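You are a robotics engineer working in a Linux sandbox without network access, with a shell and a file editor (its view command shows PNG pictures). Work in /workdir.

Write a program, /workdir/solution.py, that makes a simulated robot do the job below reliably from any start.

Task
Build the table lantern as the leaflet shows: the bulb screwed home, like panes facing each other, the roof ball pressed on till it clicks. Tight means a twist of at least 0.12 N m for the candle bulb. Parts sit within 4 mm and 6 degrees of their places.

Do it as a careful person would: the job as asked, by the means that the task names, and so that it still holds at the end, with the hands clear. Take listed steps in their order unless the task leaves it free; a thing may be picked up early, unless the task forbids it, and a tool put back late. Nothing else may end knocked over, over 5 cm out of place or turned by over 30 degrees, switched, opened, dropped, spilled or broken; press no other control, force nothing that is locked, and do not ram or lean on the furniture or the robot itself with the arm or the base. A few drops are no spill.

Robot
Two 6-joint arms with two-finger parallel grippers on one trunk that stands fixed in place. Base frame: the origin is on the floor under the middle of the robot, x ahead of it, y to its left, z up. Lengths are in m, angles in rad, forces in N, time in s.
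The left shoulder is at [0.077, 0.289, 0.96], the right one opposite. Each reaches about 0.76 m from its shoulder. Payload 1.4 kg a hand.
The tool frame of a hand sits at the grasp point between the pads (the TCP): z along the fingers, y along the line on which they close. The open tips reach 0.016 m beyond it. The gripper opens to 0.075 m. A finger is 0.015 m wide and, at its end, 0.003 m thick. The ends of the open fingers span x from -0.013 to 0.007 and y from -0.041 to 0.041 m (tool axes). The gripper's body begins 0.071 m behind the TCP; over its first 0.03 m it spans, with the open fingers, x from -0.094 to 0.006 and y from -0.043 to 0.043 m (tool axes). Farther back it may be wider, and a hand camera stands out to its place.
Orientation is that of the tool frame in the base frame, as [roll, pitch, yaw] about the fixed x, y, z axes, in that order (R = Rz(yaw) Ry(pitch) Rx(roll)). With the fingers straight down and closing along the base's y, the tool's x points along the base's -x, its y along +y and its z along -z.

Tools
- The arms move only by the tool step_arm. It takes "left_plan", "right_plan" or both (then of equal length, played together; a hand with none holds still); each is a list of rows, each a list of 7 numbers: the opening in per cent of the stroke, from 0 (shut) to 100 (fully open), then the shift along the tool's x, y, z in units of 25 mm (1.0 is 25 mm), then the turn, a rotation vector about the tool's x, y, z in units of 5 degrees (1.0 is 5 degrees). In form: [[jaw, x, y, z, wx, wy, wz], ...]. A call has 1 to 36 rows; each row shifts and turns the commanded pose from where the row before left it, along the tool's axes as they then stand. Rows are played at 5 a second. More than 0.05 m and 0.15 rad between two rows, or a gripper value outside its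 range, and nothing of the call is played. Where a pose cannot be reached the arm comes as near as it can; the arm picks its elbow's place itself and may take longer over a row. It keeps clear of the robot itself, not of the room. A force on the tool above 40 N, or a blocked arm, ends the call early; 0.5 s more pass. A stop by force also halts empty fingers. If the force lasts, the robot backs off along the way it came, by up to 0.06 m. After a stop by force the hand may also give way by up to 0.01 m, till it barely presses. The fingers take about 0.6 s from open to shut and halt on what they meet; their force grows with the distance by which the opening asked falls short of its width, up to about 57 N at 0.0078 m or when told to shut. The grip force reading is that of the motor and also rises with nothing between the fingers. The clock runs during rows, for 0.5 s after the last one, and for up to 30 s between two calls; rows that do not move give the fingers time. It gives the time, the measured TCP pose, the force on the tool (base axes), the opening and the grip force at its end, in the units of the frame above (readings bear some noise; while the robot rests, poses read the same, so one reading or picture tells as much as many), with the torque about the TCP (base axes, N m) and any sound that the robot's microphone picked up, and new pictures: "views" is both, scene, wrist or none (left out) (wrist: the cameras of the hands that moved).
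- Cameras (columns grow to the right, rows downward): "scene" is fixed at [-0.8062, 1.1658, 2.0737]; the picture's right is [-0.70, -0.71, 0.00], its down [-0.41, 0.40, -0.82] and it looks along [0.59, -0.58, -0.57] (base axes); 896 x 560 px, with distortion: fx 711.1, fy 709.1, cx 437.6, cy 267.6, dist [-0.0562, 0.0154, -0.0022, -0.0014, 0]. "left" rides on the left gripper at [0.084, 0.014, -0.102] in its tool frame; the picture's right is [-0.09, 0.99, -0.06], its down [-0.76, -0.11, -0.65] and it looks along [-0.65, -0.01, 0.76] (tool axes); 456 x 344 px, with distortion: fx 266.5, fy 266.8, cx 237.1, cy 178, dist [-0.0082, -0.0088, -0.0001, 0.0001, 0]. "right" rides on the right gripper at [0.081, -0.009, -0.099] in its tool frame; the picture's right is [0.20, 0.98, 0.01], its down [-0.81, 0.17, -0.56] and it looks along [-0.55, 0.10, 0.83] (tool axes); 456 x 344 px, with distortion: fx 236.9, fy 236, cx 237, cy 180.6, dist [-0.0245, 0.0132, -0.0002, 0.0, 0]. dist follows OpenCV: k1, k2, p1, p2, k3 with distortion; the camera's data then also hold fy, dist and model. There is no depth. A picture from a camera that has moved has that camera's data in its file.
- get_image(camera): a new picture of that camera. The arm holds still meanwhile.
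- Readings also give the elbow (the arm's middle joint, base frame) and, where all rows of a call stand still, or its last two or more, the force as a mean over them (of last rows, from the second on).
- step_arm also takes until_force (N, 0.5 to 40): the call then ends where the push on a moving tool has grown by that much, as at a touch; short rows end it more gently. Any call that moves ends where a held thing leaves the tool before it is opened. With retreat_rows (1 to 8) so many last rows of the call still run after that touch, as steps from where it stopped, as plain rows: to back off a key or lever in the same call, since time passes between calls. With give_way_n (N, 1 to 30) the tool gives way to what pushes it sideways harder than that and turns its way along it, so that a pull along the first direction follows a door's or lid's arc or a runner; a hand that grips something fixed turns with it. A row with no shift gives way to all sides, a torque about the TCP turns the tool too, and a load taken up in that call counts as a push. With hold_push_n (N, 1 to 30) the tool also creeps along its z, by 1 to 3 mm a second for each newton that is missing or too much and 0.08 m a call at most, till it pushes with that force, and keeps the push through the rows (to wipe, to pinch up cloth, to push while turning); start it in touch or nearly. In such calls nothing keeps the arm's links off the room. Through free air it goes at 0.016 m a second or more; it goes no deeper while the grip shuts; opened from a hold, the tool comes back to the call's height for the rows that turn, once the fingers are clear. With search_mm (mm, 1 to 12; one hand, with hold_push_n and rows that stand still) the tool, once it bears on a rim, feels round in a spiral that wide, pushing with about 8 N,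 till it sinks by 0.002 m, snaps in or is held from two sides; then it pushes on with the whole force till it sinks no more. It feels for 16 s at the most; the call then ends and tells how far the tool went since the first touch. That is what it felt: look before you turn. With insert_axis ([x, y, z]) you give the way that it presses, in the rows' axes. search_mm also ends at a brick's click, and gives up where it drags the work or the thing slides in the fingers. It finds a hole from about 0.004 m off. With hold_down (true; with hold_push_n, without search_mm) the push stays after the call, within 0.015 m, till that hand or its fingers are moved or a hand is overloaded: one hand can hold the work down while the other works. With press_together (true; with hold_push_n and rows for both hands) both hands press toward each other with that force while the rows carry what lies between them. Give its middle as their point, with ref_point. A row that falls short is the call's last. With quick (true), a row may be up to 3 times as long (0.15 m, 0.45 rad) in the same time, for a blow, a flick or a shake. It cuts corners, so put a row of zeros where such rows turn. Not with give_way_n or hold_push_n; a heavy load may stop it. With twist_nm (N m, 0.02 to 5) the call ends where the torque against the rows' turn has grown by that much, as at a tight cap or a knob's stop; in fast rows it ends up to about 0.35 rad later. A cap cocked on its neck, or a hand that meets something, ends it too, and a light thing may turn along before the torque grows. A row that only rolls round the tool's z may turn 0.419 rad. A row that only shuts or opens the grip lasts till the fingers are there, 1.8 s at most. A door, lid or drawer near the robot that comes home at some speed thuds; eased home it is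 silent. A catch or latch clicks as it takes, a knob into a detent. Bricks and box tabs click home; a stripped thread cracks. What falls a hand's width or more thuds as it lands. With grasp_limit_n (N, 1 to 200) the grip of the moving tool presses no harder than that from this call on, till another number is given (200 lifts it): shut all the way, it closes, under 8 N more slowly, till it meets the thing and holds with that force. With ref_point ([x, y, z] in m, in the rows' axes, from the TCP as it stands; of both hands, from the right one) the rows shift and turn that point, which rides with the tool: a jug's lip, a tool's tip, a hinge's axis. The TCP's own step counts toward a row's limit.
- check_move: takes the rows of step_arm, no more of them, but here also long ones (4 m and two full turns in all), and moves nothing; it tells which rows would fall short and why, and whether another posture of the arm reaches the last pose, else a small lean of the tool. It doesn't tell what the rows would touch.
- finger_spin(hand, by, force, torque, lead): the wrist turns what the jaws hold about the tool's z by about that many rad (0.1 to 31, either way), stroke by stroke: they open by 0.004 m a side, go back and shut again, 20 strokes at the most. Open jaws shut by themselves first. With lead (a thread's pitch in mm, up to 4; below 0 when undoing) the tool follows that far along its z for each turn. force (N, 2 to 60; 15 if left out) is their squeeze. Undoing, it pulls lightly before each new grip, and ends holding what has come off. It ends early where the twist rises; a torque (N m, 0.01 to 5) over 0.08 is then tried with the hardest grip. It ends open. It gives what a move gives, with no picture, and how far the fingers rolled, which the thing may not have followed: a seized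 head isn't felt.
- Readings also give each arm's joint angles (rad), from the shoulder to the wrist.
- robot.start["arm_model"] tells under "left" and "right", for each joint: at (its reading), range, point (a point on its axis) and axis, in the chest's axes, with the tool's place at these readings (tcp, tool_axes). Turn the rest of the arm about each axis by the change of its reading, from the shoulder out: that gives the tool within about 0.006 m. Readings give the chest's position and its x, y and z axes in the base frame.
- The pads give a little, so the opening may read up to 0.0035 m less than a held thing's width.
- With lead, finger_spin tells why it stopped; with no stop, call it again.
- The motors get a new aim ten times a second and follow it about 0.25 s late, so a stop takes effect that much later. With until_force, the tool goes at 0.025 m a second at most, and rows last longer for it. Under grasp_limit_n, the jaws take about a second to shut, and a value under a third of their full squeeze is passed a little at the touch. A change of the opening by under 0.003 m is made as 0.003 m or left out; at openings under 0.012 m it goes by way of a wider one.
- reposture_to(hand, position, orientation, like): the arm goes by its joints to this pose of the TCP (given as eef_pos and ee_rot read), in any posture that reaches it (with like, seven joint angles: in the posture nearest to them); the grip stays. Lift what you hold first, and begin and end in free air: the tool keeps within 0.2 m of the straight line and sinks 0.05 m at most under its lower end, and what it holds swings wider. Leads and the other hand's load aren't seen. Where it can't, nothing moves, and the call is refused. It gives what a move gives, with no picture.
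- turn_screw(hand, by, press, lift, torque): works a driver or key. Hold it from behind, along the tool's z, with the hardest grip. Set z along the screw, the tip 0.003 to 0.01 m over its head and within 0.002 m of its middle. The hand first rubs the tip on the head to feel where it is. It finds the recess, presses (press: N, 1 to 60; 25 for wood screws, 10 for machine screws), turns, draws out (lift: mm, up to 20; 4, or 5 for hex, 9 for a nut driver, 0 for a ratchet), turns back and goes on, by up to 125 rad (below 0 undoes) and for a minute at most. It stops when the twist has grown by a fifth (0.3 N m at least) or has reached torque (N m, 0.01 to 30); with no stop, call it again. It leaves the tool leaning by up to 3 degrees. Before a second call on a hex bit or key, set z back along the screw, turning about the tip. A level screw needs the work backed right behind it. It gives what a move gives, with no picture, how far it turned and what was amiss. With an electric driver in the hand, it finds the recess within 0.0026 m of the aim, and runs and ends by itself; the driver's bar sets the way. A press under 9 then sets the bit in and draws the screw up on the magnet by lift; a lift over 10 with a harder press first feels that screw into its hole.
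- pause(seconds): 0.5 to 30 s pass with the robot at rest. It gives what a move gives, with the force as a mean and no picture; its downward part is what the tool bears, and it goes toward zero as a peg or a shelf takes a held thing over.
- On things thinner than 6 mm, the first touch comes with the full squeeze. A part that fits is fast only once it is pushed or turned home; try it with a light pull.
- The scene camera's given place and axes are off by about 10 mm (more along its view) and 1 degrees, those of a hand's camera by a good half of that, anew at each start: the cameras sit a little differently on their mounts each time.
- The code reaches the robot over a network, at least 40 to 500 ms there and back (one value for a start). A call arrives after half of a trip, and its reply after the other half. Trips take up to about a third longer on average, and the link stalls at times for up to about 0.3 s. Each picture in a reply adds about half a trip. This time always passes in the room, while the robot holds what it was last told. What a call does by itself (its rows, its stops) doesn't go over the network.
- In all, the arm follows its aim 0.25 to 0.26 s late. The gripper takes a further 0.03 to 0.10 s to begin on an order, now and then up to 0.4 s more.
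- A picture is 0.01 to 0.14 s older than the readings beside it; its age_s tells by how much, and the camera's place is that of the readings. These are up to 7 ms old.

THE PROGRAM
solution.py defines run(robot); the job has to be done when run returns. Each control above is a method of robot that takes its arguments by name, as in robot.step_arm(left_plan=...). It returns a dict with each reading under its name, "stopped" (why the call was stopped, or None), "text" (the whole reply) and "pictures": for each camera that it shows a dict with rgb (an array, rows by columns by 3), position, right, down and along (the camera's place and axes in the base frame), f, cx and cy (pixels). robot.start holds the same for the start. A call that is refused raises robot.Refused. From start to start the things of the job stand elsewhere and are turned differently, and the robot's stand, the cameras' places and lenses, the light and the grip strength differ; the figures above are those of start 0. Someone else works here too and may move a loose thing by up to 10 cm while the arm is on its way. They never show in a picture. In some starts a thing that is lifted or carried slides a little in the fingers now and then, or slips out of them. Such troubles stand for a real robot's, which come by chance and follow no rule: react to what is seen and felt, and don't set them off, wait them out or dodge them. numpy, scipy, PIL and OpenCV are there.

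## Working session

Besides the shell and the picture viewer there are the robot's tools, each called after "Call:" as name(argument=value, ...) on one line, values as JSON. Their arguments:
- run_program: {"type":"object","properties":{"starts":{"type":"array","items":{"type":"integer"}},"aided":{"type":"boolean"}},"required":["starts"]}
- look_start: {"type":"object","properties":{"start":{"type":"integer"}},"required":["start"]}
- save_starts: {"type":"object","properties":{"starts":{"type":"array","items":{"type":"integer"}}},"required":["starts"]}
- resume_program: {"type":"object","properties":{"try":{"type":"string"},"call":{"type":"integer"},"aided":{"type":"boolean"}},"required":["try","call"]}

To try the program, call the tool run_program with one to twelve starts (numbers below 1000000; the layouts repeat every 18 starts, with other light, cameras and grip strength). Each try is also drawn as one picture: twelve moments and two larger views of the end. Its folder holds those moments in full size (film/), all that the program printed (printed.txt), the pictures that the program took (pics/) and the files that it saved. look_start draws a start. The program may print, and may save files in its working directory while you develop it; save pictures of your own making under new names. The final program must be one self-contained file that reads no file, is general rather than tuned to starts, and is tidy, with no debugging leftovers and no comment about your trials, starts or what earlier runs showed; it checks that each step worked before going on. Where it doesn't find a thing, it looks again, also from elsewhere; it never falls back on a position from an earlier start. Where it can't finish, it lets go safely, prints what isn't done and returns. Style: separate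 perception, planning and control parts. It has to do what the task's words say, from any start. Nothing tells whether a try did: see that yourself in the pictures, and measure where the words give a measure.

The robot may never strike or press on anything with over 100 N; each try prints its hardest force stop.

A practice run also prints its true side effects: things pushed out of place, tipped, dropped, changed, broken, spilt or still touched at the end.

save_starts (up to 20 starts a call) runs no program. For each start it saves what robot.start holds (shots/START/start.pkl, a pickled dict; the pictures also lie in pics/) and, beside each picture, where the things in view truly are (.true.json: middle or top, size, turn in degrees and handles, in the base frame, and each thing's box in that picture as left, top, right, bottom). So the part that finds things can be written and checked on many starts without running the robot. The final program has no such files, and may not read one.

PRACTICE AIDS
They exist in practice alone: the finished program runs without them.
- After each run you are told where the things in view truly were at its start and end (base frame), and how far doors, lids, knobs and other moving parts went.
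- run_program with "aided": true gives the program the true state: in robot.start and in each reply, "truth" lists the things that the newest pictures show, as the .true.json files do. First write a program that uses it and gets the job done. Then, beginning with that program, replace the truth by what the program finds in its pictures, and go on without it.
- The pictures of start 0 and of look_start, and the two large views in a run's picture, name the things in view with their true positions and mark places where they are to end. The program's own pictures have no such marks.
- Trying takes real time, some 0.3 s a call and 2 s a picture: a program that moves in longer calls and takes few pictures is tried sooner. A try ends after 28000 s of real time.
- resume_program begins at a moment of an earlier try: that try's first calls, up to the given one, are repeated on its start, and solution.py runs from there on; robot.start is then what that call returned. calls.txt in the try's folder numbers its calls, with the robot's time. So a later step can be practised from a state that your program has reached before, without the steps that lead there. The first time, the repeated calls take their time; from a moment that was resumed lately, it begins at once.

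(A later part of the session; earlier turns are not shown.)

```bash
cd /workdir && cat src/25_search.py src/30_planning.py
```

```text
def level_grain(light, _):
    return edge_grain(light)


def upright_grain(light, outward):
    """How clearly edges run straight away from the camera, as upright ones do when laid flat."""
    return (edge_grain(light) * doubled(unit(outward) * (1, -1))).sum(2, keepdims=True)


def brass_and_grain(light, _):
    """How much a small patch gleams and is yellower than its surroundings, and the edge grain."""
    def opened(image, radius):
        return cv2.morphologyEx(image, cv2.MORPH_OPEN, disc(radius))

    yellow, bright = np.log(light[..., :2].min(2) / light[..., 2]), np.log(light.sum(2))
    gleam = np.minimum(cv2.dilate(bright - opened(bright, 3), disc(3)), 1)
    return np.dstack([gleam * np.clip(opened(yellow, 1) - opened(yellow, 6), 0, 0.4), edge_grain(light)])


def disc(radius):
    return cv2.getStructuringElement(cv2.MORPH_ELLIPSE, (2 * radius + 1,) * 2)


def correlate(image, template):
    padded = np.pad(image, [(len(template) // 2,) * 2] * 2 + [(0, 0)])
    return cv2.matchTemplate(padded, template.astype(np.float32), cv2.TM_CCORR)


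class Search:
    """Finds things on the table in a set of pictures, by what they look like from above."""

    CELL, ORIGIN, SHAPE = 3 * MM, np.array([0.06, -0.69]), (248, 420)

    def __init__(self, world, pictures):
        self.world, self.pictures = world, pictures
        self.spots = np.dstack(np.indices(self.SHAPE)) * self.CELL + self.ORIGIN

    def each(self, pictures=None):
        """The pictures, with the arms set back to where they were for each."""
        now = self.world.readings
        for picture in self.pictures if pictures is None else pictures:
            self.world.take_readings(picture.readings)
            yield picture
        self.world.take_readings(now)

    def plane(self, level):
        return np.dstack([self.spots, self.world.table_height(*self.spots.T).T + level])

    def from_above(self, levels, feature, ignore=()):
        """The mean of a feature over the pictures, each laid flat at levels above the table."""
        total, count = 0, 0.7 * len(levels)
        planes = [self.plane(level) for level in levels]
        for picture in self.each():
            view = self.world.view_of(picture)
            for points in planes:
                coarse = points[2::4, 2::4]
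                seen = self.world.visible(picture, coarse.reshape(-1, 3), ignore)
                seen = seen.reshape(coarse.shape[:2]) & (unit(view[:3, 3] - coarse)[..., 2] > 0.35)
                seen = np.kron(seen, np.ones((4, 4), np.float32))[..., None]
                pixels = picture.project(apply(invert(view), points).astype(np.float32))
                total = total + seen * feature(sample(picture.light, pixels), self.spots - view[:2, 3])
                count = count + seen
        return (total / count).astype(np.float32)

    def cues(self, body, rest):
        """Pairs of a map and of template rows (point, direction) for level and for upright edges."""
        world, family, rows = self.world, self.world.family(body), []
        for part in family:
            pose = rest @ invert(world.pose(body)) @ world.pose(part)
            points, steps, weights = part.shape.outline(to_local(pose, (8, 8, 100)) / world.scale)
            if part is not body and part.kind == "pane":    # its lean in the rack is not known yet
                points = points + np.outer(points[:, 2] * np.sin(np.arange(len(points))), (0, 0.09, 0))
            edges = np.c_[apply(pose, points * world.scale), unit(steps) @ pose[:3, :3].T]
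            rows.append(edges[weights > 0.5])
        rows = np.concatenate(rows)
        upright = rows[abs(rows[:, 5]) > 0.9]
        cues, levels = [], np.round(rows[:, 2] / (8 * MM))
        for level in np.unique(levels):
            layer = rows[(levels == level) & (abs(rows[:, 5]) < 0.4)]
            if len(layer) > min(24, len(rows) / 4) + 0.2 * len(upright):
                cues.append((self.from_above([layer[:, 2].mean()], level_grain, family), layer))
        if len(upright) > 0.4 * len(rows):
            heights = np.quantile(upright[:, 2], (0.3, 0.5, 0.7, 0.9))
            cues.append((self.from_above(heights, upright_grain, family), upright))
        return cues

    def peaks(self, scores, count, least):
        cells = np.argwhere((scores >= cv2.dilate(scores, disc(5))) & (scores > least))
        cells = sorted(map(tuple, cells), key=lambda cell: -scores[cell])[:count]
        self.scores=[scores[c] for c in cells]
        return cells

    def ball_places(self, ball):
        """Poses of the ball, lying or standing, at the roundest brass spot among the kit."""
        maps = self.from_above([BALL_RADIUS * self.world.scale], brass_and_grain, [ball])
        near, wide = (cv2.GaussianBlur(maps[..., 0], (0, 0), blur) for blur in (2, 7))
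        offsets = np.dstack(np.indices((15, 15))) - 7
        ring = doubled(unit(offsets)[..., ::-1]) * np.exp(-(norm(offsets, axis=2, keepdims=True) - 4) ** 2 / 2)
        roundness = correlate(maps[..., 1:], ring / 60)
        scores = np.maximum(near - 0.8 * wide, 0) * roundness
        scores /= 1 + (norm(self.spots - self.world.ground.mean(0), axis=2) / 0.45) ** 6
        rests = np.r_[turn("z", np.arange(12) * 30 * DEG) @ LYING_BALL, [np.eye(4)]]
        return [pose for cell in self.peaks(scores, 3, 0.002)[:1]
                for pose in shift(*self.spots[cell]) @ self.world.metric(rests)]

    def places(self, body, rest=np.eye(4), sizes=(1,), count=4):
        """The likeliest poses of a body that lies as in rest, but for its place and yaw."""
        rest = self.world.metric(rest)
        cues = self.cues(body, rest)
        reach = int(max(norm(rows[:, :2], axis=1).max() for _, rows in cues) * 1.1 / self.CELL) + 2
        best, yaws = np.zeros(self.SHAPE), np.zeros(self.SHAPE)
        for size, yaw in itertools.product(sizes, np.arange(0, period_of(body.kind), 2.5 / reach)):
            score, swing = 1, turn("z", yaw)[:2, :2].T
            for grain, rows in cues:
                template = np.zeros((2 * reach + 1, 2 * reach + 1, grain.shape[2]), np.float32)
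                cells = np.round(rows[:, :2] @ swing * size / self.CELL).astype(int) + reach
                np.add.at(template, tuple(cells.T),
                          doubled(rows[:, 3:5] @ swing * (1, -1)) if grain.shape[2] == 2 else 1)
                score *= np.maximum(correlate(grain, template / len(rows)), 0.02)
            yaws[score > best] = yaw
            best = np.maximum(best, score)
        return [shift(*self.spots[cell]) @ turn("z", yaws[cell]) @ rest
                for cell in self.peaks(best, count, 0.3 * best.max())]

    def fit(self, bodies, most=None, least=0.5):
        """Fits bodies to the pictures, beginning with those that show most of them."""
        world = self.world
        amounts = {picture: sum(len(mark.points) for mark in world.marks(picture, bodies))
                   / norm((world.view_of(picture) - world.pose(bodies[0]))[:3, 3])
                   for picture in self.each()}
        order = sorted(filter(amounts.get, self.pictures), key=amounts.get, reverse=True)[:most]
        return pooled([match for picture in self.each(order)
                       for match in world.try_fit(picture, bodies, least).values()])

    def choose(self, body, poses, deviations, least=0.6, most=4, alone=False):
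        """Puts a body in the one of these poses that the pictures bear out best, if any is."""
        before = best = self.world.snapshot()
        evidence = 0
        for pose in poses:
            self.world.put(body, body.parent, pose, deviations)
            match = self.fit([body] if alone else self.world.family(body), most, 0.7 * least)
            self.log.append(match)
            if match.share > least and (match.share - 0.75 * least) * match.amount > evidence:
                best, evidence = self.world.snapshot(), (match.share - 0.75 * least) * match.amount
            self.world.restore(before)
        self.world.restore(best)
        return evidence
    log=[]

    def redness(self, pane):
        """The log of red over green on a pane's face."""
        x, z = grid(np.linspace(-35, 35, 6), np.linspace(30, 108, 6))
        colours = [np.ones((1, 3))]
        for picture in self.each():
            points = apply(self.world.pose(pane), np.c_[x, 0 * x, z] * self.world.scale)
            points = points[self.world.visible(picture, points, [pane])]
            if len(points):
                colours.append(picture.colours(apply(invert(self.world.view_of(picture)), points)))
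        red, green, _ = np.concatenate(colours).T + 3
        return np.median(np.log(red / green))

    def groove_turns(self, post):
        """By how many quarter turns a post's dark grooves lie off their estimated faces."""
        z, y = grid(np.linspace(25, 130, 22), [-6, 0, 6])
        evidence = np.array([0, 0, 0.3, 0.3])
        for picture in self.each():
            view = self.world.view_of(picture)
            for face, pose in enumerate(self.world.pose(post) @ QUARTER_TURNS):
                points = apply(pose, np.c_[0 * y + POST_HALF, y, z] * self.world.scale)
                seen = self.world.visible(picture, points).reshape(-1, 3).all(1)
                if seen.sum() >= 5:
                    eye = to_local(pose, view[:3, 3]) - (0, 0, 0.08)
                    pixels_wide = min(0.02 * picture.focal[0] * unit(eye[:2])[0] / norm(eye), 20)
                    shades = np.log(picture.colours(apply(invert(view), points)).mean(1) + 5)
                    darkness = np.median(shades.reshape(-1, 3)[seen] @ (0.5, -1, 0.5))
                    evidence[face] += max(pixels_wide - 5, 0) * np.clip(darkness - 0.18, -0.2, 0.2)
        return int(np.argmax(np.roll(evidence, 2) + np.roll(evidence, 1)))


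ON_TABLE = spread(4, 0, 0, 2)
IN_SLOT = {"post": spread(0.4, 0.3, 0.3, 1), "bulb": spread(1, 0.5, 4, 0),
           "pane": spread(0.7, 0.3, 3, 0.5) * (1, 1, 1, 1, 0.03, 1)}


def lay_out_kit(world):
    """Adds all things of the kit to the estimate, without places."""
    things = {kind: world.add(kind, world.table, np.eye(4), ON_TABLE)
              for kind in ("frame", "plinth", "roof", "post rack", "pane rack", "ball")}
    for body in things.values():
        body.lost = True
    for post, pane in zip(POST_SLOTS, PANE_SLOTS):
        world.add("post", things["post rack"], post, IN_SLOT["post"]).shape = SHAPES["plain post"]
        world.add("pane", things["pane rack"], pane, IN_SLOT["pane"])


def find_anchor(search):
    """Finds a first part in a single picture and aligns all other pictures by it."""
    world = search.world
    for picture, kind in itertools.product(search.pictures, ("frame", "plinth")):
        single, body, before = Search(world, [picture]), world.one(kind), world.snapshot()
        poses = single.places(body, sizes=(0.91, 1, 1.09), count=1)
        if single.choose(body, poses, spread(30, 0, 0, 3), 0.75) > 30 and search.fit([body]).share > 0.7:
            return True
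        world.restore(before)
    return False


def find_large_things(search):
    """Finds the parts that lie on the table and the two racks; tells whether all are there."""
    world = search.world
    things = [body for body in world.bodies if body.parent is world.table and body.kind != "ball"]
    if not all(body.lost for body in things) or find_anchor(search):
        for body in things:
            if body.lost:
                search.choose(body, search.places(body), ON_TABLE, 0.58)
    return not any(body.lost for body in things)


def refine_kit(search):
    """Fits what stands in the racks, then everything together with a fresh prior."""
    world = search.world
    world.add("bulb", world.one("post rack"), BULB_SLOT, IN_SLOT["bulb"])
    rack = world.one("pane rack")
    for rack_places in (rack.local @ shift(x=np.array([-4, 0, 4]) * MM), []):
        search.choose(rack, rack_places, spread(2, 0, 0, 1), 0.3, 8, alone=True)
        for pane, slot in zip(world.all("pane"), PANE_SLOTS):
            search.choose(pane, slot @ turn("x", np.array([-3, 3]) * DEG), IN_SLOT["pane"] / 3, 0.3)
    for post in world.all("post"):
        post.shape = SHAPES["post"]
        world.put(post, post.parent, post.local @ QUARTER_TURNS[search.groove_turns(post)], IN_SLOT["post"])
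    world.reset_spreads(lambda body: IN_SLOT.get(body.kind, spread(8, 0, 0, 1)))
    search.fit([body for body in world.bodies if body.in_kit and body.kind not in ROUND_KINDS])
    search.fit(world.all("bulb"), 4, 0.3)
    for rank, pane in enumerate(sorted(world.all("pane"), key=search.redness)):
        pane.colour = "green" if rank < 2 else "amber"
    for body in world.placed():
        if body.parent is world.table:
            world.note_ground(body)


# ==================================================================================================
# Planning
# ==================================================================================================

STROKE = 0.075
MARGINS = np.array([1.5, 4, 8, 14, 24]) * MM
HAND_POINTS = np.r_[SHAPES["hand"].surface(13), SHAPES["camera mount"].surface(11)] * MM
FINGER_POINTS = SHAPES["finger+"].surface(6) * MM
LINK_POINTS = {2: Shape().block((0, 270), (-35, 35), (20, 95)).surface(45) * MM,
               3: Shape().block((-35, 115), (-42, 42), (-40, 100)).surface(35) * MM}


def hand_points(*widths):
    fingers = [(FINGER_POINTS + (0, width / 2, 0)) * (1, sign, 1)
               for width in widths for sign in (1, -1)]
    return np.concatenate([HAND_POINTS] + fingers)


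def arm_points(arm, joints, tool_points):
    frames = arm.kinematics.frames(joints)
    return np.concatenate([apply(frames[-1], tool_points)]
                          + [apply(frames[i], points) for i, points in LINK_POINTS.items()], -2)


class Relief:
    """A height map of the bench. Beyond the surveyed ground it rises, as anything may stand there."""

    CELL, ORIGIN, SHAPE = 2 * MM, np.array([-0.2, -0.9]), (600, 900)

    def __init__(self, world, ignore=()):
        self.x, self.y = np.indices(self.SHAPE) * self.CELL + self.ORIGIN[:, None, None]
        beside_kit = self.distance_from(world.ground)
        behind_kit = self.distance_from(np.r_[world.ground, [(-0.2, -0.6), (-0.2, 0.6), (0.2, -0.5), (0.2, 0.5)]])
        self.heights = (world.table_height(self.x, self.y) + np.clip(1.3 * (beside_kit - 0.04), 0, 0.1)
                        + np.clip(1.3 * (behind_kit - 0.1), 0, 0.17))
        self.heights[(self.x < 0.16) & (abs(self.y) < 0.41)] = 0.87
        self.heights[(self.x < 0.1) & (abs(self.y) < 0.12)] = 2
        for body in world.placed():
            if world.table in body.chain() and not set(body.chain()) & set(ignore):
                self.draw(body.shape, world.pose(body), world.unit_of(body))
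        self.levels = None

    def cells(self, points):
        cells = np.round((points[..., :2] - self.ORIGIN) / self.CELL).astype(np.int32)
        return np.clip(cells, 0, np.array(self.SHAPE, np.int32) - 1)

    def cover(self, points):
        hull = cv2.convexHull(self.cells(points)[:, ::-1].copy())
        return cv2.fillConvexPoly(np.zeros(self.SHAPE, np.uint8), hull, 1)

    def distance_from(self, points):
        return cv2.distanceTransform(1 - self.cover(points), cv2.DIST_L2, 3) * self.CELL

    def draw(self, shape, pose, size):
        for corners, planes in zip(shape.corners, shape.solids):
            points = apply(pose, corners * size)
            under = np.nonzero(self.cover(points))
            normals = planes[:, :3] @ pose[:3, :3].T
            offsets = planes[:, 3] * size - normals @ pose[:3, 3]
            roofs = normals[:, 2] > 0.3
            tops = -(np.c_[self.x[under], self.y[under]] @ normals[roofs, :2].T + offsets[roofs])
            tops = np.minimum((tops / normals[roofs, 2]).min(1), points[:, 2].max())
            self.heights[under] = np.maximum(self.heights[under], tops)
        self.levels = None
        return self

    def clearance(self, points):
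        """For each set of points, the largest of the margins that all of them keep."""
        if self.levels is None:
            self.levels = []
            for margin in MARGINS:
                grown = cv2.dilate(self.heights.astype(np.float32), disc(int(margin / self.CELL + 0.3)))
                self.levels.append(grown.ravel() + margin)
        cells = self.cells(points) @ (self.SHAPE[1], 1)
        return np.max([margin * (points[..., 2] > level[cells]).all(-1)
                       for margin, level in zip(MARGINS, self.levels)], 0)


class Space:
    """Where one arm may go, with the other arm standing where it is."""

    def __init__(self, world, side, ignore=()):
        self.arm = world.arms[side]
        self.relief = Relief(world, ignore)
        self.points = self.tool_points(world, self.arm)
        other = world.arms[other_side(side)]
        self.other = cKDTree(arm_points(other, other.true_joints(), self.tool_points(world, other)))

    @staticmethod
    def tool_points(world, arm):
        to_tool = invert(world.pose(arm.hand))
        load = [apply(to_tool @ world.pose(body), body.shape.surface(8) * world.scale)
                for body in world.family(arm.hand) if body.in_kit]
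        return np.concatenate([hand_points(arm.width)] + load)

    def gaps(self, joints):
        """For each posture the gaps to the bench, the other arm, its own base and the joint limits."""
        joints = np.nan_to_num(joints, nan=9)
        points = arm_points(self.arm, joints, self.points)
        apart = self.other.query(points[:, ::9], distance_upper_bound=0.08)[0].min(1)
        inward = norm(points[:, :len(self.points), :2] - self.arm.kinematics.base[:2], axis=2).min(1)
        gaps = np.c_[self.relief.clearance(points), apart - 0.045, inward - 0.075, self.arm.room(joints)]
        return np.minimum(gaps, 0.03)

    def clearance(self, joints):
        return self.gaps(joints).min(1)

    def route(self, start, goal):
        """Joint waypoints of a free way; near its two ends it may be as tight as they are."""
        ends = np.array([start, goal])
        tightness = self.gaps(ends)
        if tightness[1].min() <= 0:
            raise Setback("the %s arm cannot get to its goal" % self.arm.side)

        def free(a, b):
            way = np.linspace(a, b, int(joint_distance(a, b) / 0.012) + 3)[1:-1]
            away = joint_distance(way[:, None], ends)[..., None] - 0.025
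            needed = np.min(np.minimum(tightness, tightness / 2) + 0.2 * away, 1)
            return (self.gaps(way) >= np.minimum(needed, margin)).all()

        for margin, effort in ((0.02, 200), (0.012, 300), (0.007, 1500)):
            way = [start, goal] if free(start, goal) else self.explore(start, goal, free, effort)
            if way:
                break
        else:
            raise Setback("there is no free way for the %s arm" % self.arm.side)
        waypoints = [start]
        while len(way) > 1:
            way = way[next((i for i in range(len(way) - 1, 1, -1) if free(way[0], way[i])), 1):]
            waypoints.append(way[0])
        return waypoints

    @staticmethod
    def explore(start, goal, free, effort):
        """Grows a random tree from either end, more widely as it goes on, till they meet."""
        random = np.random.default_rng(0)
        trees = [[[start]], [[goal]]]
        for count in range(effort):
            tree, other = trees[count % 2], trees[1 - count % 2]
            width = min(0.12 + count / 300, 0.9)
            aim = (start + (goal - start) * random.random()
                   + width * (random.normal(size=6) - (0, 1, 0.3, 0, 0, 0)))
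            branch = min(tree, key=lambda way: joint_distance(way[-1], aim))
            stride = min(1, random.uniform(0.03, 0.25) / joint_distance(branch[-1], aim))
            step = branch[-1] + (aim - branch[-1]) * stride
            if free(branch[-1], step):
                tree.append(branch + [step])
                rest = min(other, key=lambda way: joint_distance(way[-1], step))
                if free(step, rest[-1]):
                    return (tree[-1] + rest[::-1])[::-1 if count % 2 else 1]
        return None


def joint_distance(a, b):
    """Roughly how far the hand travels between two postures, in m."""
    return norm((a - b) * (0.5, 0.5, 0.4, 0.3, 0.25, 0.15), axis=-1)


Grasp = namedtuple("Grasp", "pose width depth cost")
Transfer = namedtuple("Transfer", "cost side grasp goal")


def grasp_table(kind, scale):
    """Rows of x, y, z, heading, tilt, width, depth under the part's top, and cost."""
    squares = np.arange(4) * QUARTER
    if kind == "plinth":
        heading, tilt = grid(np.arange(24) * 15 * DEG, np.arange(0, 50, 10) * DEG)
        return 0, 0, HOLDER_TOP - 7, heading, tilt, 30, 7, 0.5 * tilt
    if kind == "bulb":
        heading, tilt = grid(np.arange(24) * 15 * DEG, np.arange(-180, 180, 10) * DEG)
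        return 0, 0, BULB_MIDDLE, heading, tilt, 35, 31, 20 * abs(tilt)
    if kind == "post":
        z, heading, tilt = grid([124, 108, 85], squares, np.arange(-180, 180, 7.5) * DEG)
        return 0, 0, z, heading, tilt, 20, POST_LENGTH - z, 2 * (tilt - 0.1) ** 2 + abs(z - 112) / 60
    if kind == "pane":
        x, depth, heading, tilt = grid(np.arange(-30, 31, 10), [14, 26, 38], [0, np.pi],
                                       np.arange(-30, 80, 7.5) * DEG)
        return x, 0, PANE_HEIGHT - depth, heading, tilt, 3, depth, 2 * (tilt - 0.2) ** 2 + (x / 25) ** 2
    if kind == "frame":
        bar, along, flip, tilt = grid(squares, [-15, 0, 15], [-QUARTER, QUARTER],
                                      np.arange(-10, 50, 5) * DEG)
        spot = ((FRAME_HALF + FRAME_INNER) / 2 + 1j * along) * np.exp(1j * bar)
        z = (3 + 16 * np.cos(tilt) + 6 * abs(np.sin(tilt))) * MM / scale
        return spot.real, spot.imag, z, bar + flip, tilt, 28, 0, 2 * (tilt - 0.2) ** 2 + abs(along) / 50
    if kind == "roof":
        heading, tilt = grid(squares, np.arange(-10, 65, 5) * DEG)
        return 0, 0, VENT_TOP + 2, heading, tilt, 30, 10, 2 * (tilt - 0.2) ** 2
    heading, tilt = grid(np.arange(24) * 15 * DEG, np.arange(-180, 180, 5) * DEG)
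    return 0, 0, 18, heading, tilt, 20, 10, 0.5 * tilt ** 2


def grasps_on(kind, scale):
    """All grasps of a kind of part, as arrays: tool poses in the part's axes, in m."""
    x, y, z, heading, tilt, width, depth, cost = np.broadcast_arrays(*grasp_table(kind, scale))
    poses = shift(x * scale, y * scale, z * scale) @ attitude(heading, tilt)
    return Grasp(poses, width * scale, depth * scale, cost)


def standoff(tool, depth):
    return tool @ shift(z=-(np.minimum(depth, 0.04) + 0.032))


def reach_cost(arm, tools, depth, rise):
    """Cost of tool poses that are come to along the fingers and left straight up by rise."""
    stages = tools, standoff(tools, depth), shift(z=rise) @ tools
    joints = np.array([arm.kinematics.inverse(stage) for stage in stages])
    room = np.where(np.ptp(joints, axis=0).max(-1) < 1.2, arm.room(joints).min(0), -1)
    return np.where(room > 0.06, 0.1 / np.clip(room, 0.06, 0.4), np.inf)


def access_cost(space, places, grasps, rise, wanted=True):
    """For each pose of a part and each grasp: how awkward or tight it is; infinite if impossible."""
    tools = places[:, None] @ grasps.pose
    cost = np.where(wanted, reach_cost(space.arm, tools, grasps.depth, rise), np.inf)
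    chosen = np.argwhere(np.isfinite(cost))
    points = hand_points(grasps.width.max() + 12 * MM)
    for chunk in np.array_split(chosen, len(chosen) // 500 + 1):
        index = tuple(chunk.T)
        joints = space.arm.kinematics.inverse(tools[index])
        clearance = space.relief.clearance(arm_points(space.arm, joints, points))
        cost[index] += np.where(clearance > 0, 3 * MM / np.maximum(clearance, MM), np.inf)
    return cost


def plan_transfer(world, body, goals, goal_costs=0.0, lift=0.03, rise=0.03, sides=SIDES):
    """The best arm, grasp and goal for taking a part from where it is to one of the goal poses."""
    grasps = grasps_on(body.kind, world.scale)
    options = [Transfer(np.inf, None, None, None)]
    for side in sides:
        space = Space(world, side, [body])
        picking = access_cost(space, world.pose(body)[None], grasps, lift) + grasps.cost
        cost = picking + access_cost(space, goals, grasps, rise, np.isfinite(picking))
        cost += np.reshape(goal_costs, (-1, 1))
        goal, grasp = np.unravel_index(cost.argmin(), cost.shape)
        options.append(Transfer(cost[goal, grasp], side, Grasp(*(v[grasp] for v in grasps)), goal))
    return min(options, key=lambda option: option.cost)


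def plan_view(world, side, points, elevation=35 * DEG, unlike=(), near=0.2):
    """A free tool pose whose camera shows the points, from another side than the given eyes do."""
    arm, space, target = world.arms[side], Space(world, side), points.mean(0)
    heading, tilt, distance, across = grid(np.arange(24) * 15 * DEG, np.arange(-10, 70, 10) * DEG,
                                           near * np.array([0.85, 1, 1.2, 1.5, 1.9]), [-0.35, 0, 0.35])
    ray = unit(np.c_[np.full(len(across), -0.36), across, np.ones(len(across))])
    tools = shift(*target) @ attitude(heading, tilt) @ shift(
        *(-arm.camera.local[:3, 3] - ray * distance[:, None]).T)
    joints = arm.kinematics.inverse(tools)
    eyes = (tools @ arm.camera.local)[:, :3, 3]
    sight = unit(eyes - target)
    cost = (distance / near + 1.5 * abs(np.arcsin(sight[:, 2]) - elevation) + 0.5 * abs(across)
            + 0.7 * joint_distance(joints, arm.true_joints()))
    for eye in unlike:
        cost += 1.2 * (unit(sight[:, :2]) @ unit((eye - target)[:2])) ** 2
    usable = np.flatnonzero(arm.room(joints) > 0.1)
    usable = usable[np.argsort(cost[usable])]
    best, best_cost = None, np.inf
    for chunk in np.array_split(usable, len(usable) // 100 + 1):
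        for i in chunk[space.clearance(joints[chunk]) >= 0.014]:
            if cost[i] > best_cost:
                return best
            seen = world.unhidden(eyes[i], points, world.family(arm.hand)).mean()
            if seen > 0.1 and cost[i] + 4 * (1 - seen) < best_cost:
                best, best_cost = tools[i], cost[i] + 4 * (1 - seen)
    return best
```

```bash
cd /workdir && cat src/40_control.py dev/job0.py dev/hooks.py dev/build.py dev/mock.py dev/sv.py
```

```text
# ==================================================================================================
# Control
# ==================================================================================================

class Drive:
    """Moves the arms. Aims lead the wanted joint angles by the lag that friction causes."""

    LAG = np.array([3, 8, 5, 3, 4, 4]) * 1e-3
    STIFFNESS = np.array([80, 80, 80, 12, 10, 10])

    def __init__(self, robot, world):
        self.robot, self.world, self.reply = robot, world, robot.start
        self.aims = {side: arm.joints for side, arm in world.arms.items()}
        self.drift = {side: np.zeros(6) for side in SIDES}
        self.jaws = {side: arm.width for side, arm in world.arms.items()}
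        self.sounds = ""

    def take(self, reply):
        """Takes in the readings of a reply and returns its pictures."""
        self.reply = reply
        self.sounds += " ".join(line for line in reply["text"].lower().splitlines() if "sound" in line or "heard" in line)
        self.world.take_readings({side: arm.read(reply) for side, arm in self.world.arms.items()})
        return [Picture(side, data, self.world.readings)
                for side, data in reply.get("pictures", {}).items() if side in SIDES]

    def picture(self, side):
        return Picture(side, self.robot.get_image(camera=side)["pictures"][side], self.world.readings)

    def resync(self, side):
        self.aims[side], self.drift[side] = self.world.arms[side].joints, np.zeros(6)

    def tool(self, side):
        return self.world.pose(self.world.arms[side].hand)

    def lead(self, side):
        return self.aims[side] - self.drift[side] - self.world.arms[side].joints

    def send(self, side, aims, **options):
        """Plays joint aims as rows; tells whether all of them were played."""
        kinematics = self.world.arms[side].kinematics
        jaw = float(np.clip(100 * self.jaws[side] / STROKE, 0, 100))
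        for chunk in np.array_split(aims, (len(aims) - 1) // 36 + 1):
            poses = kinematics.forward(np.r_[[self.aims[side]], chunk])
            steps = [to_vector(invert(a) @ b) for a, b in zip(poses, poses[1:])]
            rows = [[jaw] + (step / np.repeat([25 * MM, 5 * DEG], 3)).tolist() for step in steps]
            self.take(self.robot.step_arm(**{side + "_plan": rows}, **options))
            self.aims[side] = chunk[-1]
            if self.reply["stopped"] or "out of reach" in self.reply["text"]:
                self.resync(side)
                return False
        return True

    def follow(self, side, way, **options):
        """Moves through true joint angles, one row each."""
        arm = self.world.arms[side]
        last, lead, aims = arm.joints, self.lead(side), []
        for reading in map(arm.reading_for, way):
            move = reading - last
            wanted = np.sign(move) * self.LAG
            rate = np.where((wanted - lead) * move > 0, self.LAG / 0.8e-3, 0.5)
            lead = lead + np.clip(wanted - lead, -rate * abs(move), rate * abs(move))
            aims.append(reading + lead + self.drift[side])
            last = reading
        aims[:0] = np.linspace(self.aims[side], aims[0], 5 if len(aims) < 3 else 3)[1:-1]
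        return self.send(side, np.array(aims + aims[-1:]), **options)

    def posture(self, side, pose):
        arm = self.world.arms[side]
        return arm.kinematics.inverse(pose @ invert(arm.hand.local))

    def glide(self, side, goal, speed=0.06, **options):
        """Moves the tool in a straight line."""
        way = self.posture(side, straight(self.tool(side), goal, speed / 5, 0.08))
        if self.world.arms[side].room(way).min() < 0:
            raise Setback("the %s arm is at the end of its reach" % side)
        return self.follow(side, way, **options)

    def travel(self, side, goal):
        """Moves the tool to a pose by a free way."""
        arm = self.world.arms[side]
        waypoints = np.array(Space(self.world, side).route(arm.true_joints(), self.posture(side, goal)))
        way = []
        for start, end in zip(waypoints, waypoints[1:]):
            count = int(max(joint_distance(start, end) / 0.018, abs(end - start).max() / 0.06)) + 3
            while True:
                eased = (1 - np.cos(np.linspace(0, np.pi, count))) / 4 + np.linspace(0, 0.5, count)
                leg = start + np.outer(eased, end - start)
                poses = arm.kinematics.forward(leg)
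                steps = np.array([to_vector(step) for step in invert(poses[:-1]) @ poses[1:]])
                if (norm(steps.reshape(-1, 2, 3), axis=2) < (0.033, 0.11)).all():
                    break
                count += 2
            way += list(leg[1:])
        if not self.follow(side, way):
            raise Setback("the %s arm was stopped on its way" % side)
        excess = self.lead(side) - np.clip(self.lead(side), -1.8 * self.LAG, 1.8 * self.LAG)
        self.drift[side] = self.drift[side] + excess

    def set_jaws(self, side, width, force=200):
        self.jaws[side] = width
        self.send(side, np.array([self.aims[side]] * 3), grasp_limit_n=force)
        return self.world.arms[side].width
class Job:
    def __init__(self,robot):
        self.world=World(robot.start);self.drive=Drive(robot,self.world);self.robot=robot
    def look(self,side,focus=()):
        w=self.world;p=self.drive.picture(side)
        rest=[b for b in w.bodies if b.in_kit and not set(b.chain())&set(focus) and b.kind not in('bulb','ball')]
        m=w.try_fit(p,rest)
        for b in focus: m.update(w.try_fit(p,w.family(b),0.3))
        say('look',side,' '.join('%s %.2f/%d'%(b.kind,*v) for b,v in m.items()));return p
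    def survey(self):
        w,d=self.world,self.drive;P=[];T={}
        for p in d.take(self.robot.start): w.try_fit(p,w.arms[p.side].fingers)
        w.ground=np.array([(0.2,-0.4),(0.7,-0.4),(0.7,0.4),(0.2,0.4)])
        for s,g in (('left',1),('right',-1)):
            d.jaws[s]=0
            for x,y,z,h,t in ((0.34,0.12,0.98,-25,0),(0.45,0.2,0.97,-80,0),(0.3,0.0,0.96,0,0),(0.33,0.3,1.0,-50,0)):
                d.travel(s,shift(x,g*y,z)@attitude(g*h*DEG,t*DEG)) if w.arms[s].room(d.posture(s,shift(x,g*y,z)@attitude(g*h*DEG,t*DEG)))>0.04 else say('skip')
                P.append(d.picture(s));w.try_fit(P[-1],w.arms[s].fingers)
                for t in self.robot.truth+self.robot.start['truth']:
                    if 'size' in t: T[(t['name'],*np.round(t['centre'][:2],2))]=t
        def of(n): return sorted([t for t in T.values() if t['name']==n],key=lambda t:t['centre'][0])
        def flat(t): return shift(*t['centre'][:2])@turn('z',t['yaw']*DEG)
        def refit(bs,least=0.6):
            for p in P:
                w.take_readings(p.readings);w.try_fit(p,bs,least)
        pl=w.add('plinth',w.table,flat(of('lantern plinth')[0]),spread(15,0,0,2));refit([pl]);off=pl.local@invert(flat(of('lantern plinth')[0]));off=shift(*(pl.local-flat(of('lantern plinth')[0]))[:3,3]);self.off=off;say('offset',vec(off))
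        c=np.array([t['centre'][:2] for t in of('grooved post')]);yaw=np.arctan2(*(c[-1]-c[0])[::-1])
        r1=w.add('post rack',w.table,off@shift(*c.mean(0))@turn('z',yaw),spread(3,0,0,1))
        r2=w.add('pane rack',w.table,off@shift(*np.mean([t['centre'][:2] for t in of('lantern pane')],0))@turn('z',yaw),spread(4,0,0,1))
        for x,t in zip(POST_SLOTS,of('grooved post')): w.add('post',r1,shift(x,0,6)@turn('z',np.round((t['yaw']*DEG-yaw)/QUARTER)*QUARTER),spread(.4,.3,.3,1))
        for x in PANE_SLOTS: w.add('pane',r2,shift(x,0,5)@turn('z',-QUARTER),np.array([.5*MM,.7*MM,.3*MM,3*DEG,.1*DEG,.5*DEG]))
        w.add('bulb',r1,shift(BULB_SLOT,0,8),spread(1,.5,4,0))
        w.add('frame',w.table,off@flat(of('top frame')[0]),spread(3,0,0,1));w.add('roof',w.table,off@flat(of('copper roof')[0]),spread(3,0,0,1))
        self.ball=of('roof ball')[0]
        refit([b for b in w.bodies if b.in_kit and b.kind not in('pane','bulb')],0.5)
        for b in w.all('pane'): refit([b],0.4)
        w0=World(self.robot.start);n=len(w0.covariance)
        w.covariance[:]=0;w.covariance[:n,:n]=w0.covariance
        for b in w.bodies:
            if b.in_kit: w.forget(b.slots,spread(5,0,0,1) if b.parent is w.table else spread(.4,.3,1,1))
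        for p in d.take(self.robot.start)[:0]+P:
            w.take_readings(p.readings);w.try_fit(p,w.arms[p.side].fingers);say(np.round(pooled(w.try_fit(p,[b for b in w.bodies if b.in_kit and b.kind!='bulb']).values()),2))
        say('scale',w.scale*1e3,[a.errors[0]/DEG for a in w.arms.values()])
    def park(self,side):
        a=self.world.arms[side];self.drive.travel(side,a.kinematics.forward(np.array([-0.35,0.0,1.6,1.25,1.57,0])))
    def pick(self,body,plan,lift,force=200):
        w,d,side,g=self.world,self.drive,plan.side,plan.grasp;arm=w.arms[side]
        say('PICK',body.kind,side,plan.cost,vec(g.pose),'tilt',(np.pi-lean_of(w.pose(body)@g.pose))/DEG)
        d.jaws[side]=g.width+0.016
        d.travel(side,standoff(w.pose(body)@g.pose,g.depth));self.look(side,[body])
        d.glide(side,w.pose(body)@g.pose);self.look(side,[body])
        for i in range(3):
            e=vec(invert(w.pose(body)@g.pose)@d.tool(side));say('grasp err',e)
            if norm(e[:3])<1.2: break
            d.glide(side,w.pose(body)@g.pose)
        say('width',d.set_jaws(side,0,force)*1e3,g.width*1e3)
        w.hand_over(body,arm.hand);w.loosen(body,spread(1,1,1.5,1.5),g.pose[:3,3])
        d.glide(side,shift(z=lift)@d.tool(side),0.04);self.look(side,[body]);say('in hand',vec(body.local@g.pose))
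    def hover(self,side,body,goal,tol=0.6,n=4,eyes=()):
        w,d=self.world,self.drive
        for i in range(n):
            d.glide(side,goal()@invert(body.local),0.03)
            for s in (side,)+tuple(eyes): self.look(s,[body])
            e=vec(invert(goal())@w.pose(body));say('hover err',e,'lead',d.lead(side)*1e3)
            if abs(e[:2]).max()<tol: break
    def release(self,side,body,parent,depth=0.02):
        w,d=self.world,self.drive
        d.send(side,np.linspace(d.aims[side],w.arms[side].joints+d.drift[side],4)[1:]);w.hand_over(body,parent);d.set_jaws(side,w.arms[side].width+0.012);w.loosen(body,spread(1,1,1,1))
        d.glide(side,standoff(d.tool(side),depth));self.look(side,[body]);say('released',vec(w.metric(body.local) if parent.in_kit else body.local))
    def shove(self,body,goals):
        w,d=self.world,self.drive;plan=plan_transfer(w,body,goals);side=plan.side;goal=goals[plan.goal]
        self.pick(body,plan,0.025);d.travel(side,shift(z=0.025)@goal@invert(body.local));w.loosen(body,spread(1,1,1,1));self.look(side,[body]);say('in hand',vec(body.local@plan.grasp.pose))
        d.glide(side,shift(z=-0.002)@goal@invert(body.local),0.025);say('down',vec(invert(goal)@w.pose(body)))
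        self.release(side,body,w.table);p=body.local;w.put(body,w.table,shift(*p[:2,3])@turn('z',yaw_of(p)),spread(2,0,0,2));self.look(side,[body]);self.park(side)
    def watch(self,side,points,**k):
        w,d=self.world,self.drive;d.jaws[side]=0
        for i in range(3):
            T=plan_view(w,side,points,unlike=[w.pose(w.arms[other_side(side)].camera)[:3,3]],**k);say('view',vec(T))
            try: return d.travel(side,T)
            except Setback as e: say(e);k['near']*=1.25
    def truth(self,name):
        say('TRUTH',[(t['centre'],t.get('yaw'),t.get('tilt'),t.get('foot_top_z')) for t in self.robot.truth if name in t['name']])
def run(robot):
    job=make_job(robot,CK)
    try: experiment(job,job.world,job.drive)
    except Exception: say(traceback.format_exc())
def post_seat(k): return shift(*CORNERS[k]*POST_SPAN,POST_SEAT)@turn('z',k*QUARTER)
def thread(job,side,b,mouth,eyes,focus=(),sink=0.006,tries=10,tip=np.eye(4)):
    w,d=job.world,job.drive;arm=w.arms[side]
    def way(spin,heights,extra=0):
        return np.array([arm.reading_for(d.posture(side,mouth()@shift(z=h+extra)@from_vector(np.r_[0,0,0,spin*h/0.012])@invert(b.local))) for h in heights])
    spins=np.array(grid(*[[-0.04,-0.02,0,0.02,0.04]]*3)).T
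    spin=max(spins,key=lambda s:min(np.nan_to_num(abs(np.diff(way(s,[0.012,0]),axis=0))/d.LAG).min(),4.5)-10*norm(s))
    move=np.diff(way(spin,[0.012,0]),axis=0)[0];lead=np.sign(move)*d.LAG+d.drift[side];say('spin',spin,move*1e3)
    def stroke(bottom,extra):
        aims=way(spin,np.arange(0.012,bottom-1e-4,-0.002),extra)+lead
        d.send(side,np.r_[np.linspace(d.aims[side],aims[0],5)[1:],aims,aims[-1:]])
    for i in range(tries):
        stroke(0,0.006)
        for s in eyes: job.look(s,list(focus)+[b])
        say('dry',vec(invert(mouth()@shift(z=0.006))@w.pose(b)))
        lead+=(way(spin,[0],0.006)[0]-arm.joints)*max(0.8/(i+1),0.35)
        stroke(-sink,0);e=vec(invert(mouth())@w.pose(b));say('TRY',i,e)
        if e[2]<-sink*550: return True
    raise Setback('no entry')
def lower(job,side,b,goal,speed=0.04):
    job.drive.glide(side,goal@invert(b.local),speed);say('lowered',vec(invert(goal)@job.world.pose(b)))
def pane_seat(k,flip=0): return turn('z',k*QUARTER)@shift(0,POST_SPAN,PLINTH_TOP)@turn('z',flip*np.pi)
def press(job,side,point,forces):
    w,d=job.world,job.drive;arm=w.arms[side];q=arm.joints.copy();T=d.tool(side)
    per=-arm.kinematics.jacobian(arm.true_joints(),point)[2]/d.STIFFNESS
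    for f in forces:
        a=q+d.drift[side]+per*f
        ok=d.send(side,np.r_[np.linspace(d.aims[side],a,9)[1:],[a]*3]);say('PRESS',f,d.reply.get(side+'_mean force'),d.reply[side+'_wrist_torque'],vec(shift(*-point)@d.tool(side)@invert(T)@shift(*point)))
        if not ok: break


# ---- DEV HOOKS
import pickle,time,base64,zlib,traceback,json
np.set_printoptions(precision=2,suppress=True,linewidth=190)
REC=[];CALLS=[0];T00=time.time()
def say(*a):
    with open('log.txt','a') as f: print('[%d]'%CALLS[0],*a,file=f)
def dump_world(w):
    B=w.bodies
    return dict(scale=w.scale,cov=w.covariance.copy(),ground=w.ground,readings=w.readings,
        bodies=[{k:(B.index(v) if k=='parent' and v else v) for k,v in b.__dict__.items() if k!='shape'} for b in B],
        arms={s:dict(errors=a.errors.copy(),joints=a.joints,levers=a.levers,width=a.width) for s,a in w.arms.items()})
def load_world(start,d):
    w=World(start);n=len(w.bodies)
    w.bodies+=[Body(b['kind'],None,None,None) for b in d['bodies'][n:]]
    for b,e in zip(w.bodies,d['bodies']):
        b.__dict__.update(e);b.parent=None if e['parent'] is None else w.bodies[e['parent']]
    w.scale,w.covariance,w.ground,w.readings,w.cache=d['scale'],d['cov'].astype(float),d['ground'],d['readings'],{}
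    for s,a in w.arms.items(): a.__dict__.update({k:np.copy(v) if k!='width' else v for k,v in d['arms'][s].items()})
    return w
def slim(start):
    s={k:v for k,v in start.items() if k not in('pictures','truth')}
    s['pictures']={c:{k:v for k,v in p.items() if k!='rgb'} for c,p in start['pictures'].items()};return s
class Spy:
    def __init__(s,robot): s._r=robot;s.start=robot.start;s.Refused=robot.Refused;s.world=None
    def __getattr__(s,name):
        def f(**k):
            r=getattr(s._r,name)(**k);CALLS[0]+=1
            side=k.get('hand') or k.get('camera') or ('left' if 'left_plan' in k else 'right')
            if name!='check_move':
                extra=[l for l in r['text'].split('\n') if l and not l.startswith(('left_','right_','chest','t:','truth')) and 'allow a turn' not in l]
                if name!='get_image': say('   .',name,side[0],len(k.get(side+'_plan',[])),{a:(np.round(b,2).tolist() if not isinstance(b,(str,bool)) else b) for a,b in k.items() if 'plan' not in a and a!='hand'} or '','t%.0f'%r['t'],np.round(np.array(r[side+'_eef_pos'])*1e3,1),r[side+'_ft_force'],r[side+'_wrist_torque'],'w%.1f'%(r[side+'_gripper_width']*1e3),r[side+'_grip_force'],*extra)
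                if name!='get_image':
                    with open('moves.pkl','ab') as o: pickle.dump((CALLS[0],name,k,{a:b for a,b in r.items() if a not in('pictures','truth')},dict(s.drive.aims)),o)
                if r.get('pictures'):
                    d=dump_world(s.world);s.truth=r.get('truth')
                    with open('rec.pkl','ab') as o: pickle.dump((CALLS[0],r,d),o)
            return r
        return f
def checkpoint(name,job):
    d=job.drive
    pickle.dump(dict(call=CALLS[0],start=job.first,world=dump_world(job.world),drive=dict(aims=dict(d.aims),drift=dict(d.drift),jaws=dict(d.jaws))),open('ck_%s.pkl'%name,'wb'));say('CHECKPOINT',name)
def make_job(robot,ck=None):
    spy=Spy(robot)
    if ck:
        c=pickle.loads(zlib.decompress(base64.b64decode(ck)));spy.start=c['start'];job=Job(spy);CALLS[0]=c['call']
        job.world.__dict__.update(load_world(c['start'],c['world']).__dict__);job.drive.__dict__.update(c['drive']);job.first=c['start']
    else:
        job=Job(spy);job.first=slim(robot.start)
    spy.world=job.world;spy.drive=job.drive
    with open('rec.pkl','wb') as o: pickle.dump((CALLS[0],job.first if ck else robot.start,dump_world(job.world)),o)
    return job
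def vec(p): return np.round(to_vector(p)/np.repeat([MM,DEG],3),1)
"""python dev/build.py [exp.py [checkpoint]] -> solution.py"""
import sys,glob,base64,zlib,pickle
s=''.join(open(f).read() for f in sorted(glob.glob('/workdir/src/*.py')))
if len(sys.argv)>1:
    ck=None
    if len(sys.argv)>2:
        b=open(sys.argv[2],'rb').read();ck=base64.b64encode(zlib.compress(b)).decode();print('resume at call',pickle.loads(b)['call'])
    s+=open('/workdir/dev/hooks.py').read()+'\nCK=%r\n'%ck+''.join(open(f).read() for f in sys.argv[1].split(','))
compile(s,'solution.py','exec');open('/workdir/solution.py','w').write(s);print(len(s.splitlines()),'lines')
"""dry run of solution.py (built with a checkpoint) on an ideal kinematic robot with blank pictures"""
import os,sys,pickle;os.environ['OPENBLAS_NUM_THREADS']='1'
os.makedirs('/tmp/mock',exist_ok=True);os.chdir('/tmp/mock');os.system('rm -f /tmp/mock/*')
exec(compile(open('/workdir/solution.py').read(),'/workdir/solution.py','exec'))
class Mock:
    Refused=RuntimeError
    def __init__(s):
        c=pickle.loads(zlib.decompress(base64.b64decode(CK)));s.start=c['start'];s.k={h:Kinematics(s.start['arm_model'][h],np.round(s.start['chest position'],3)) for h in SIDES}
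        s.T={h:s.k[h].forward(c['drive']['aims'][h]) for h in SIDES};s.w=dict(c['drive']['jaws']);s.t=0
    def reply(s):
        r=dict(stopped=None,text='',t=s.t,pictures={},truth=[])
        for h in SIDES:
            q=s.k[h].inverse(s.T[h]);r.update({h+'_joint angles':np.insert(q,2,0),h+'_eef_pos':s.T[h][:3,3],h+'_gripper_width':s.w[h],h+'_ft_force':[0,0,0],h+'_wrist_torque':[0,0,0],h+'_grip_force':0})
        return r
    def step_arm(s,**k):
        for h in SIDES:
            for row in k.get(h+'_plan',[]):
                v=np.array(row[1:])*np.repeat([.025,5*DEG],3);assert norm(v[:3])<=.05 and norm(v[3:])<=.15 or norm(v[:5])<1e-9,row
                s.T[h]=s.T[h]@from_vector(v);s.w[h]=row[0]*.00075;s.t+=.2
        s.t+=1;return s.reply()
    def get_image(s,camera): return dict(pictures={camera:dict(s.start['pictures'][camera],rgb=np.zeros((344,456,3),np.uint8))},text='',truth=[])
    def __getattr__(s,n): return lambda **k:s.reply()
run(Mock());L=open('log.txt').read();print(L[L.index('Traceback'):] if 'Traceback' in L else 'mock ok: '+L[-200:])
from show import *
def survey_rec(s): return records('%s_start%d'%('025' if s<12 else '026',s))
def survey_pics(s):
    R=survey_rec(s);w=World(R[0][1])
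    P=pics_of(w,[R[0][1]])+[Picture(sd,r['pictures'][sd],d['readings']) for c,r,d in R[1:] for sd in SIDES if sd in r['pictures']]
    T={}
    for r in R:
        for t in r[1].get('truth') or []:
            if 'centre' in t: T[(t['name'],*np.round(t['centre'][:2],2))]=t
    return R[0][1],w,P,list(T.values())
if __name__=='__main__':
    st,w,P,T=survey_pics(int(sys.argv[1]));mont([p.rgb for p in P],'/workdir/dev/a.png',4,0.9)
def world_of(s):
    f=f'/workdir/dev/worlds/s{s}.pkl'
    if not os.path.exists(f): pickle.dump(slim(survey_rec(s)[0][1]),open(f,'wb'))
    w=load_world(pickle.load(open(f,'rb')),pickle.load(open(f'/workdir/dev/worlds/w{s}.pkl','rb')))
    w.take_readings({h:(np.array([-0.35,0,1.6,1.25,1.57,0]),0.02) for h in SIDES});return w
```

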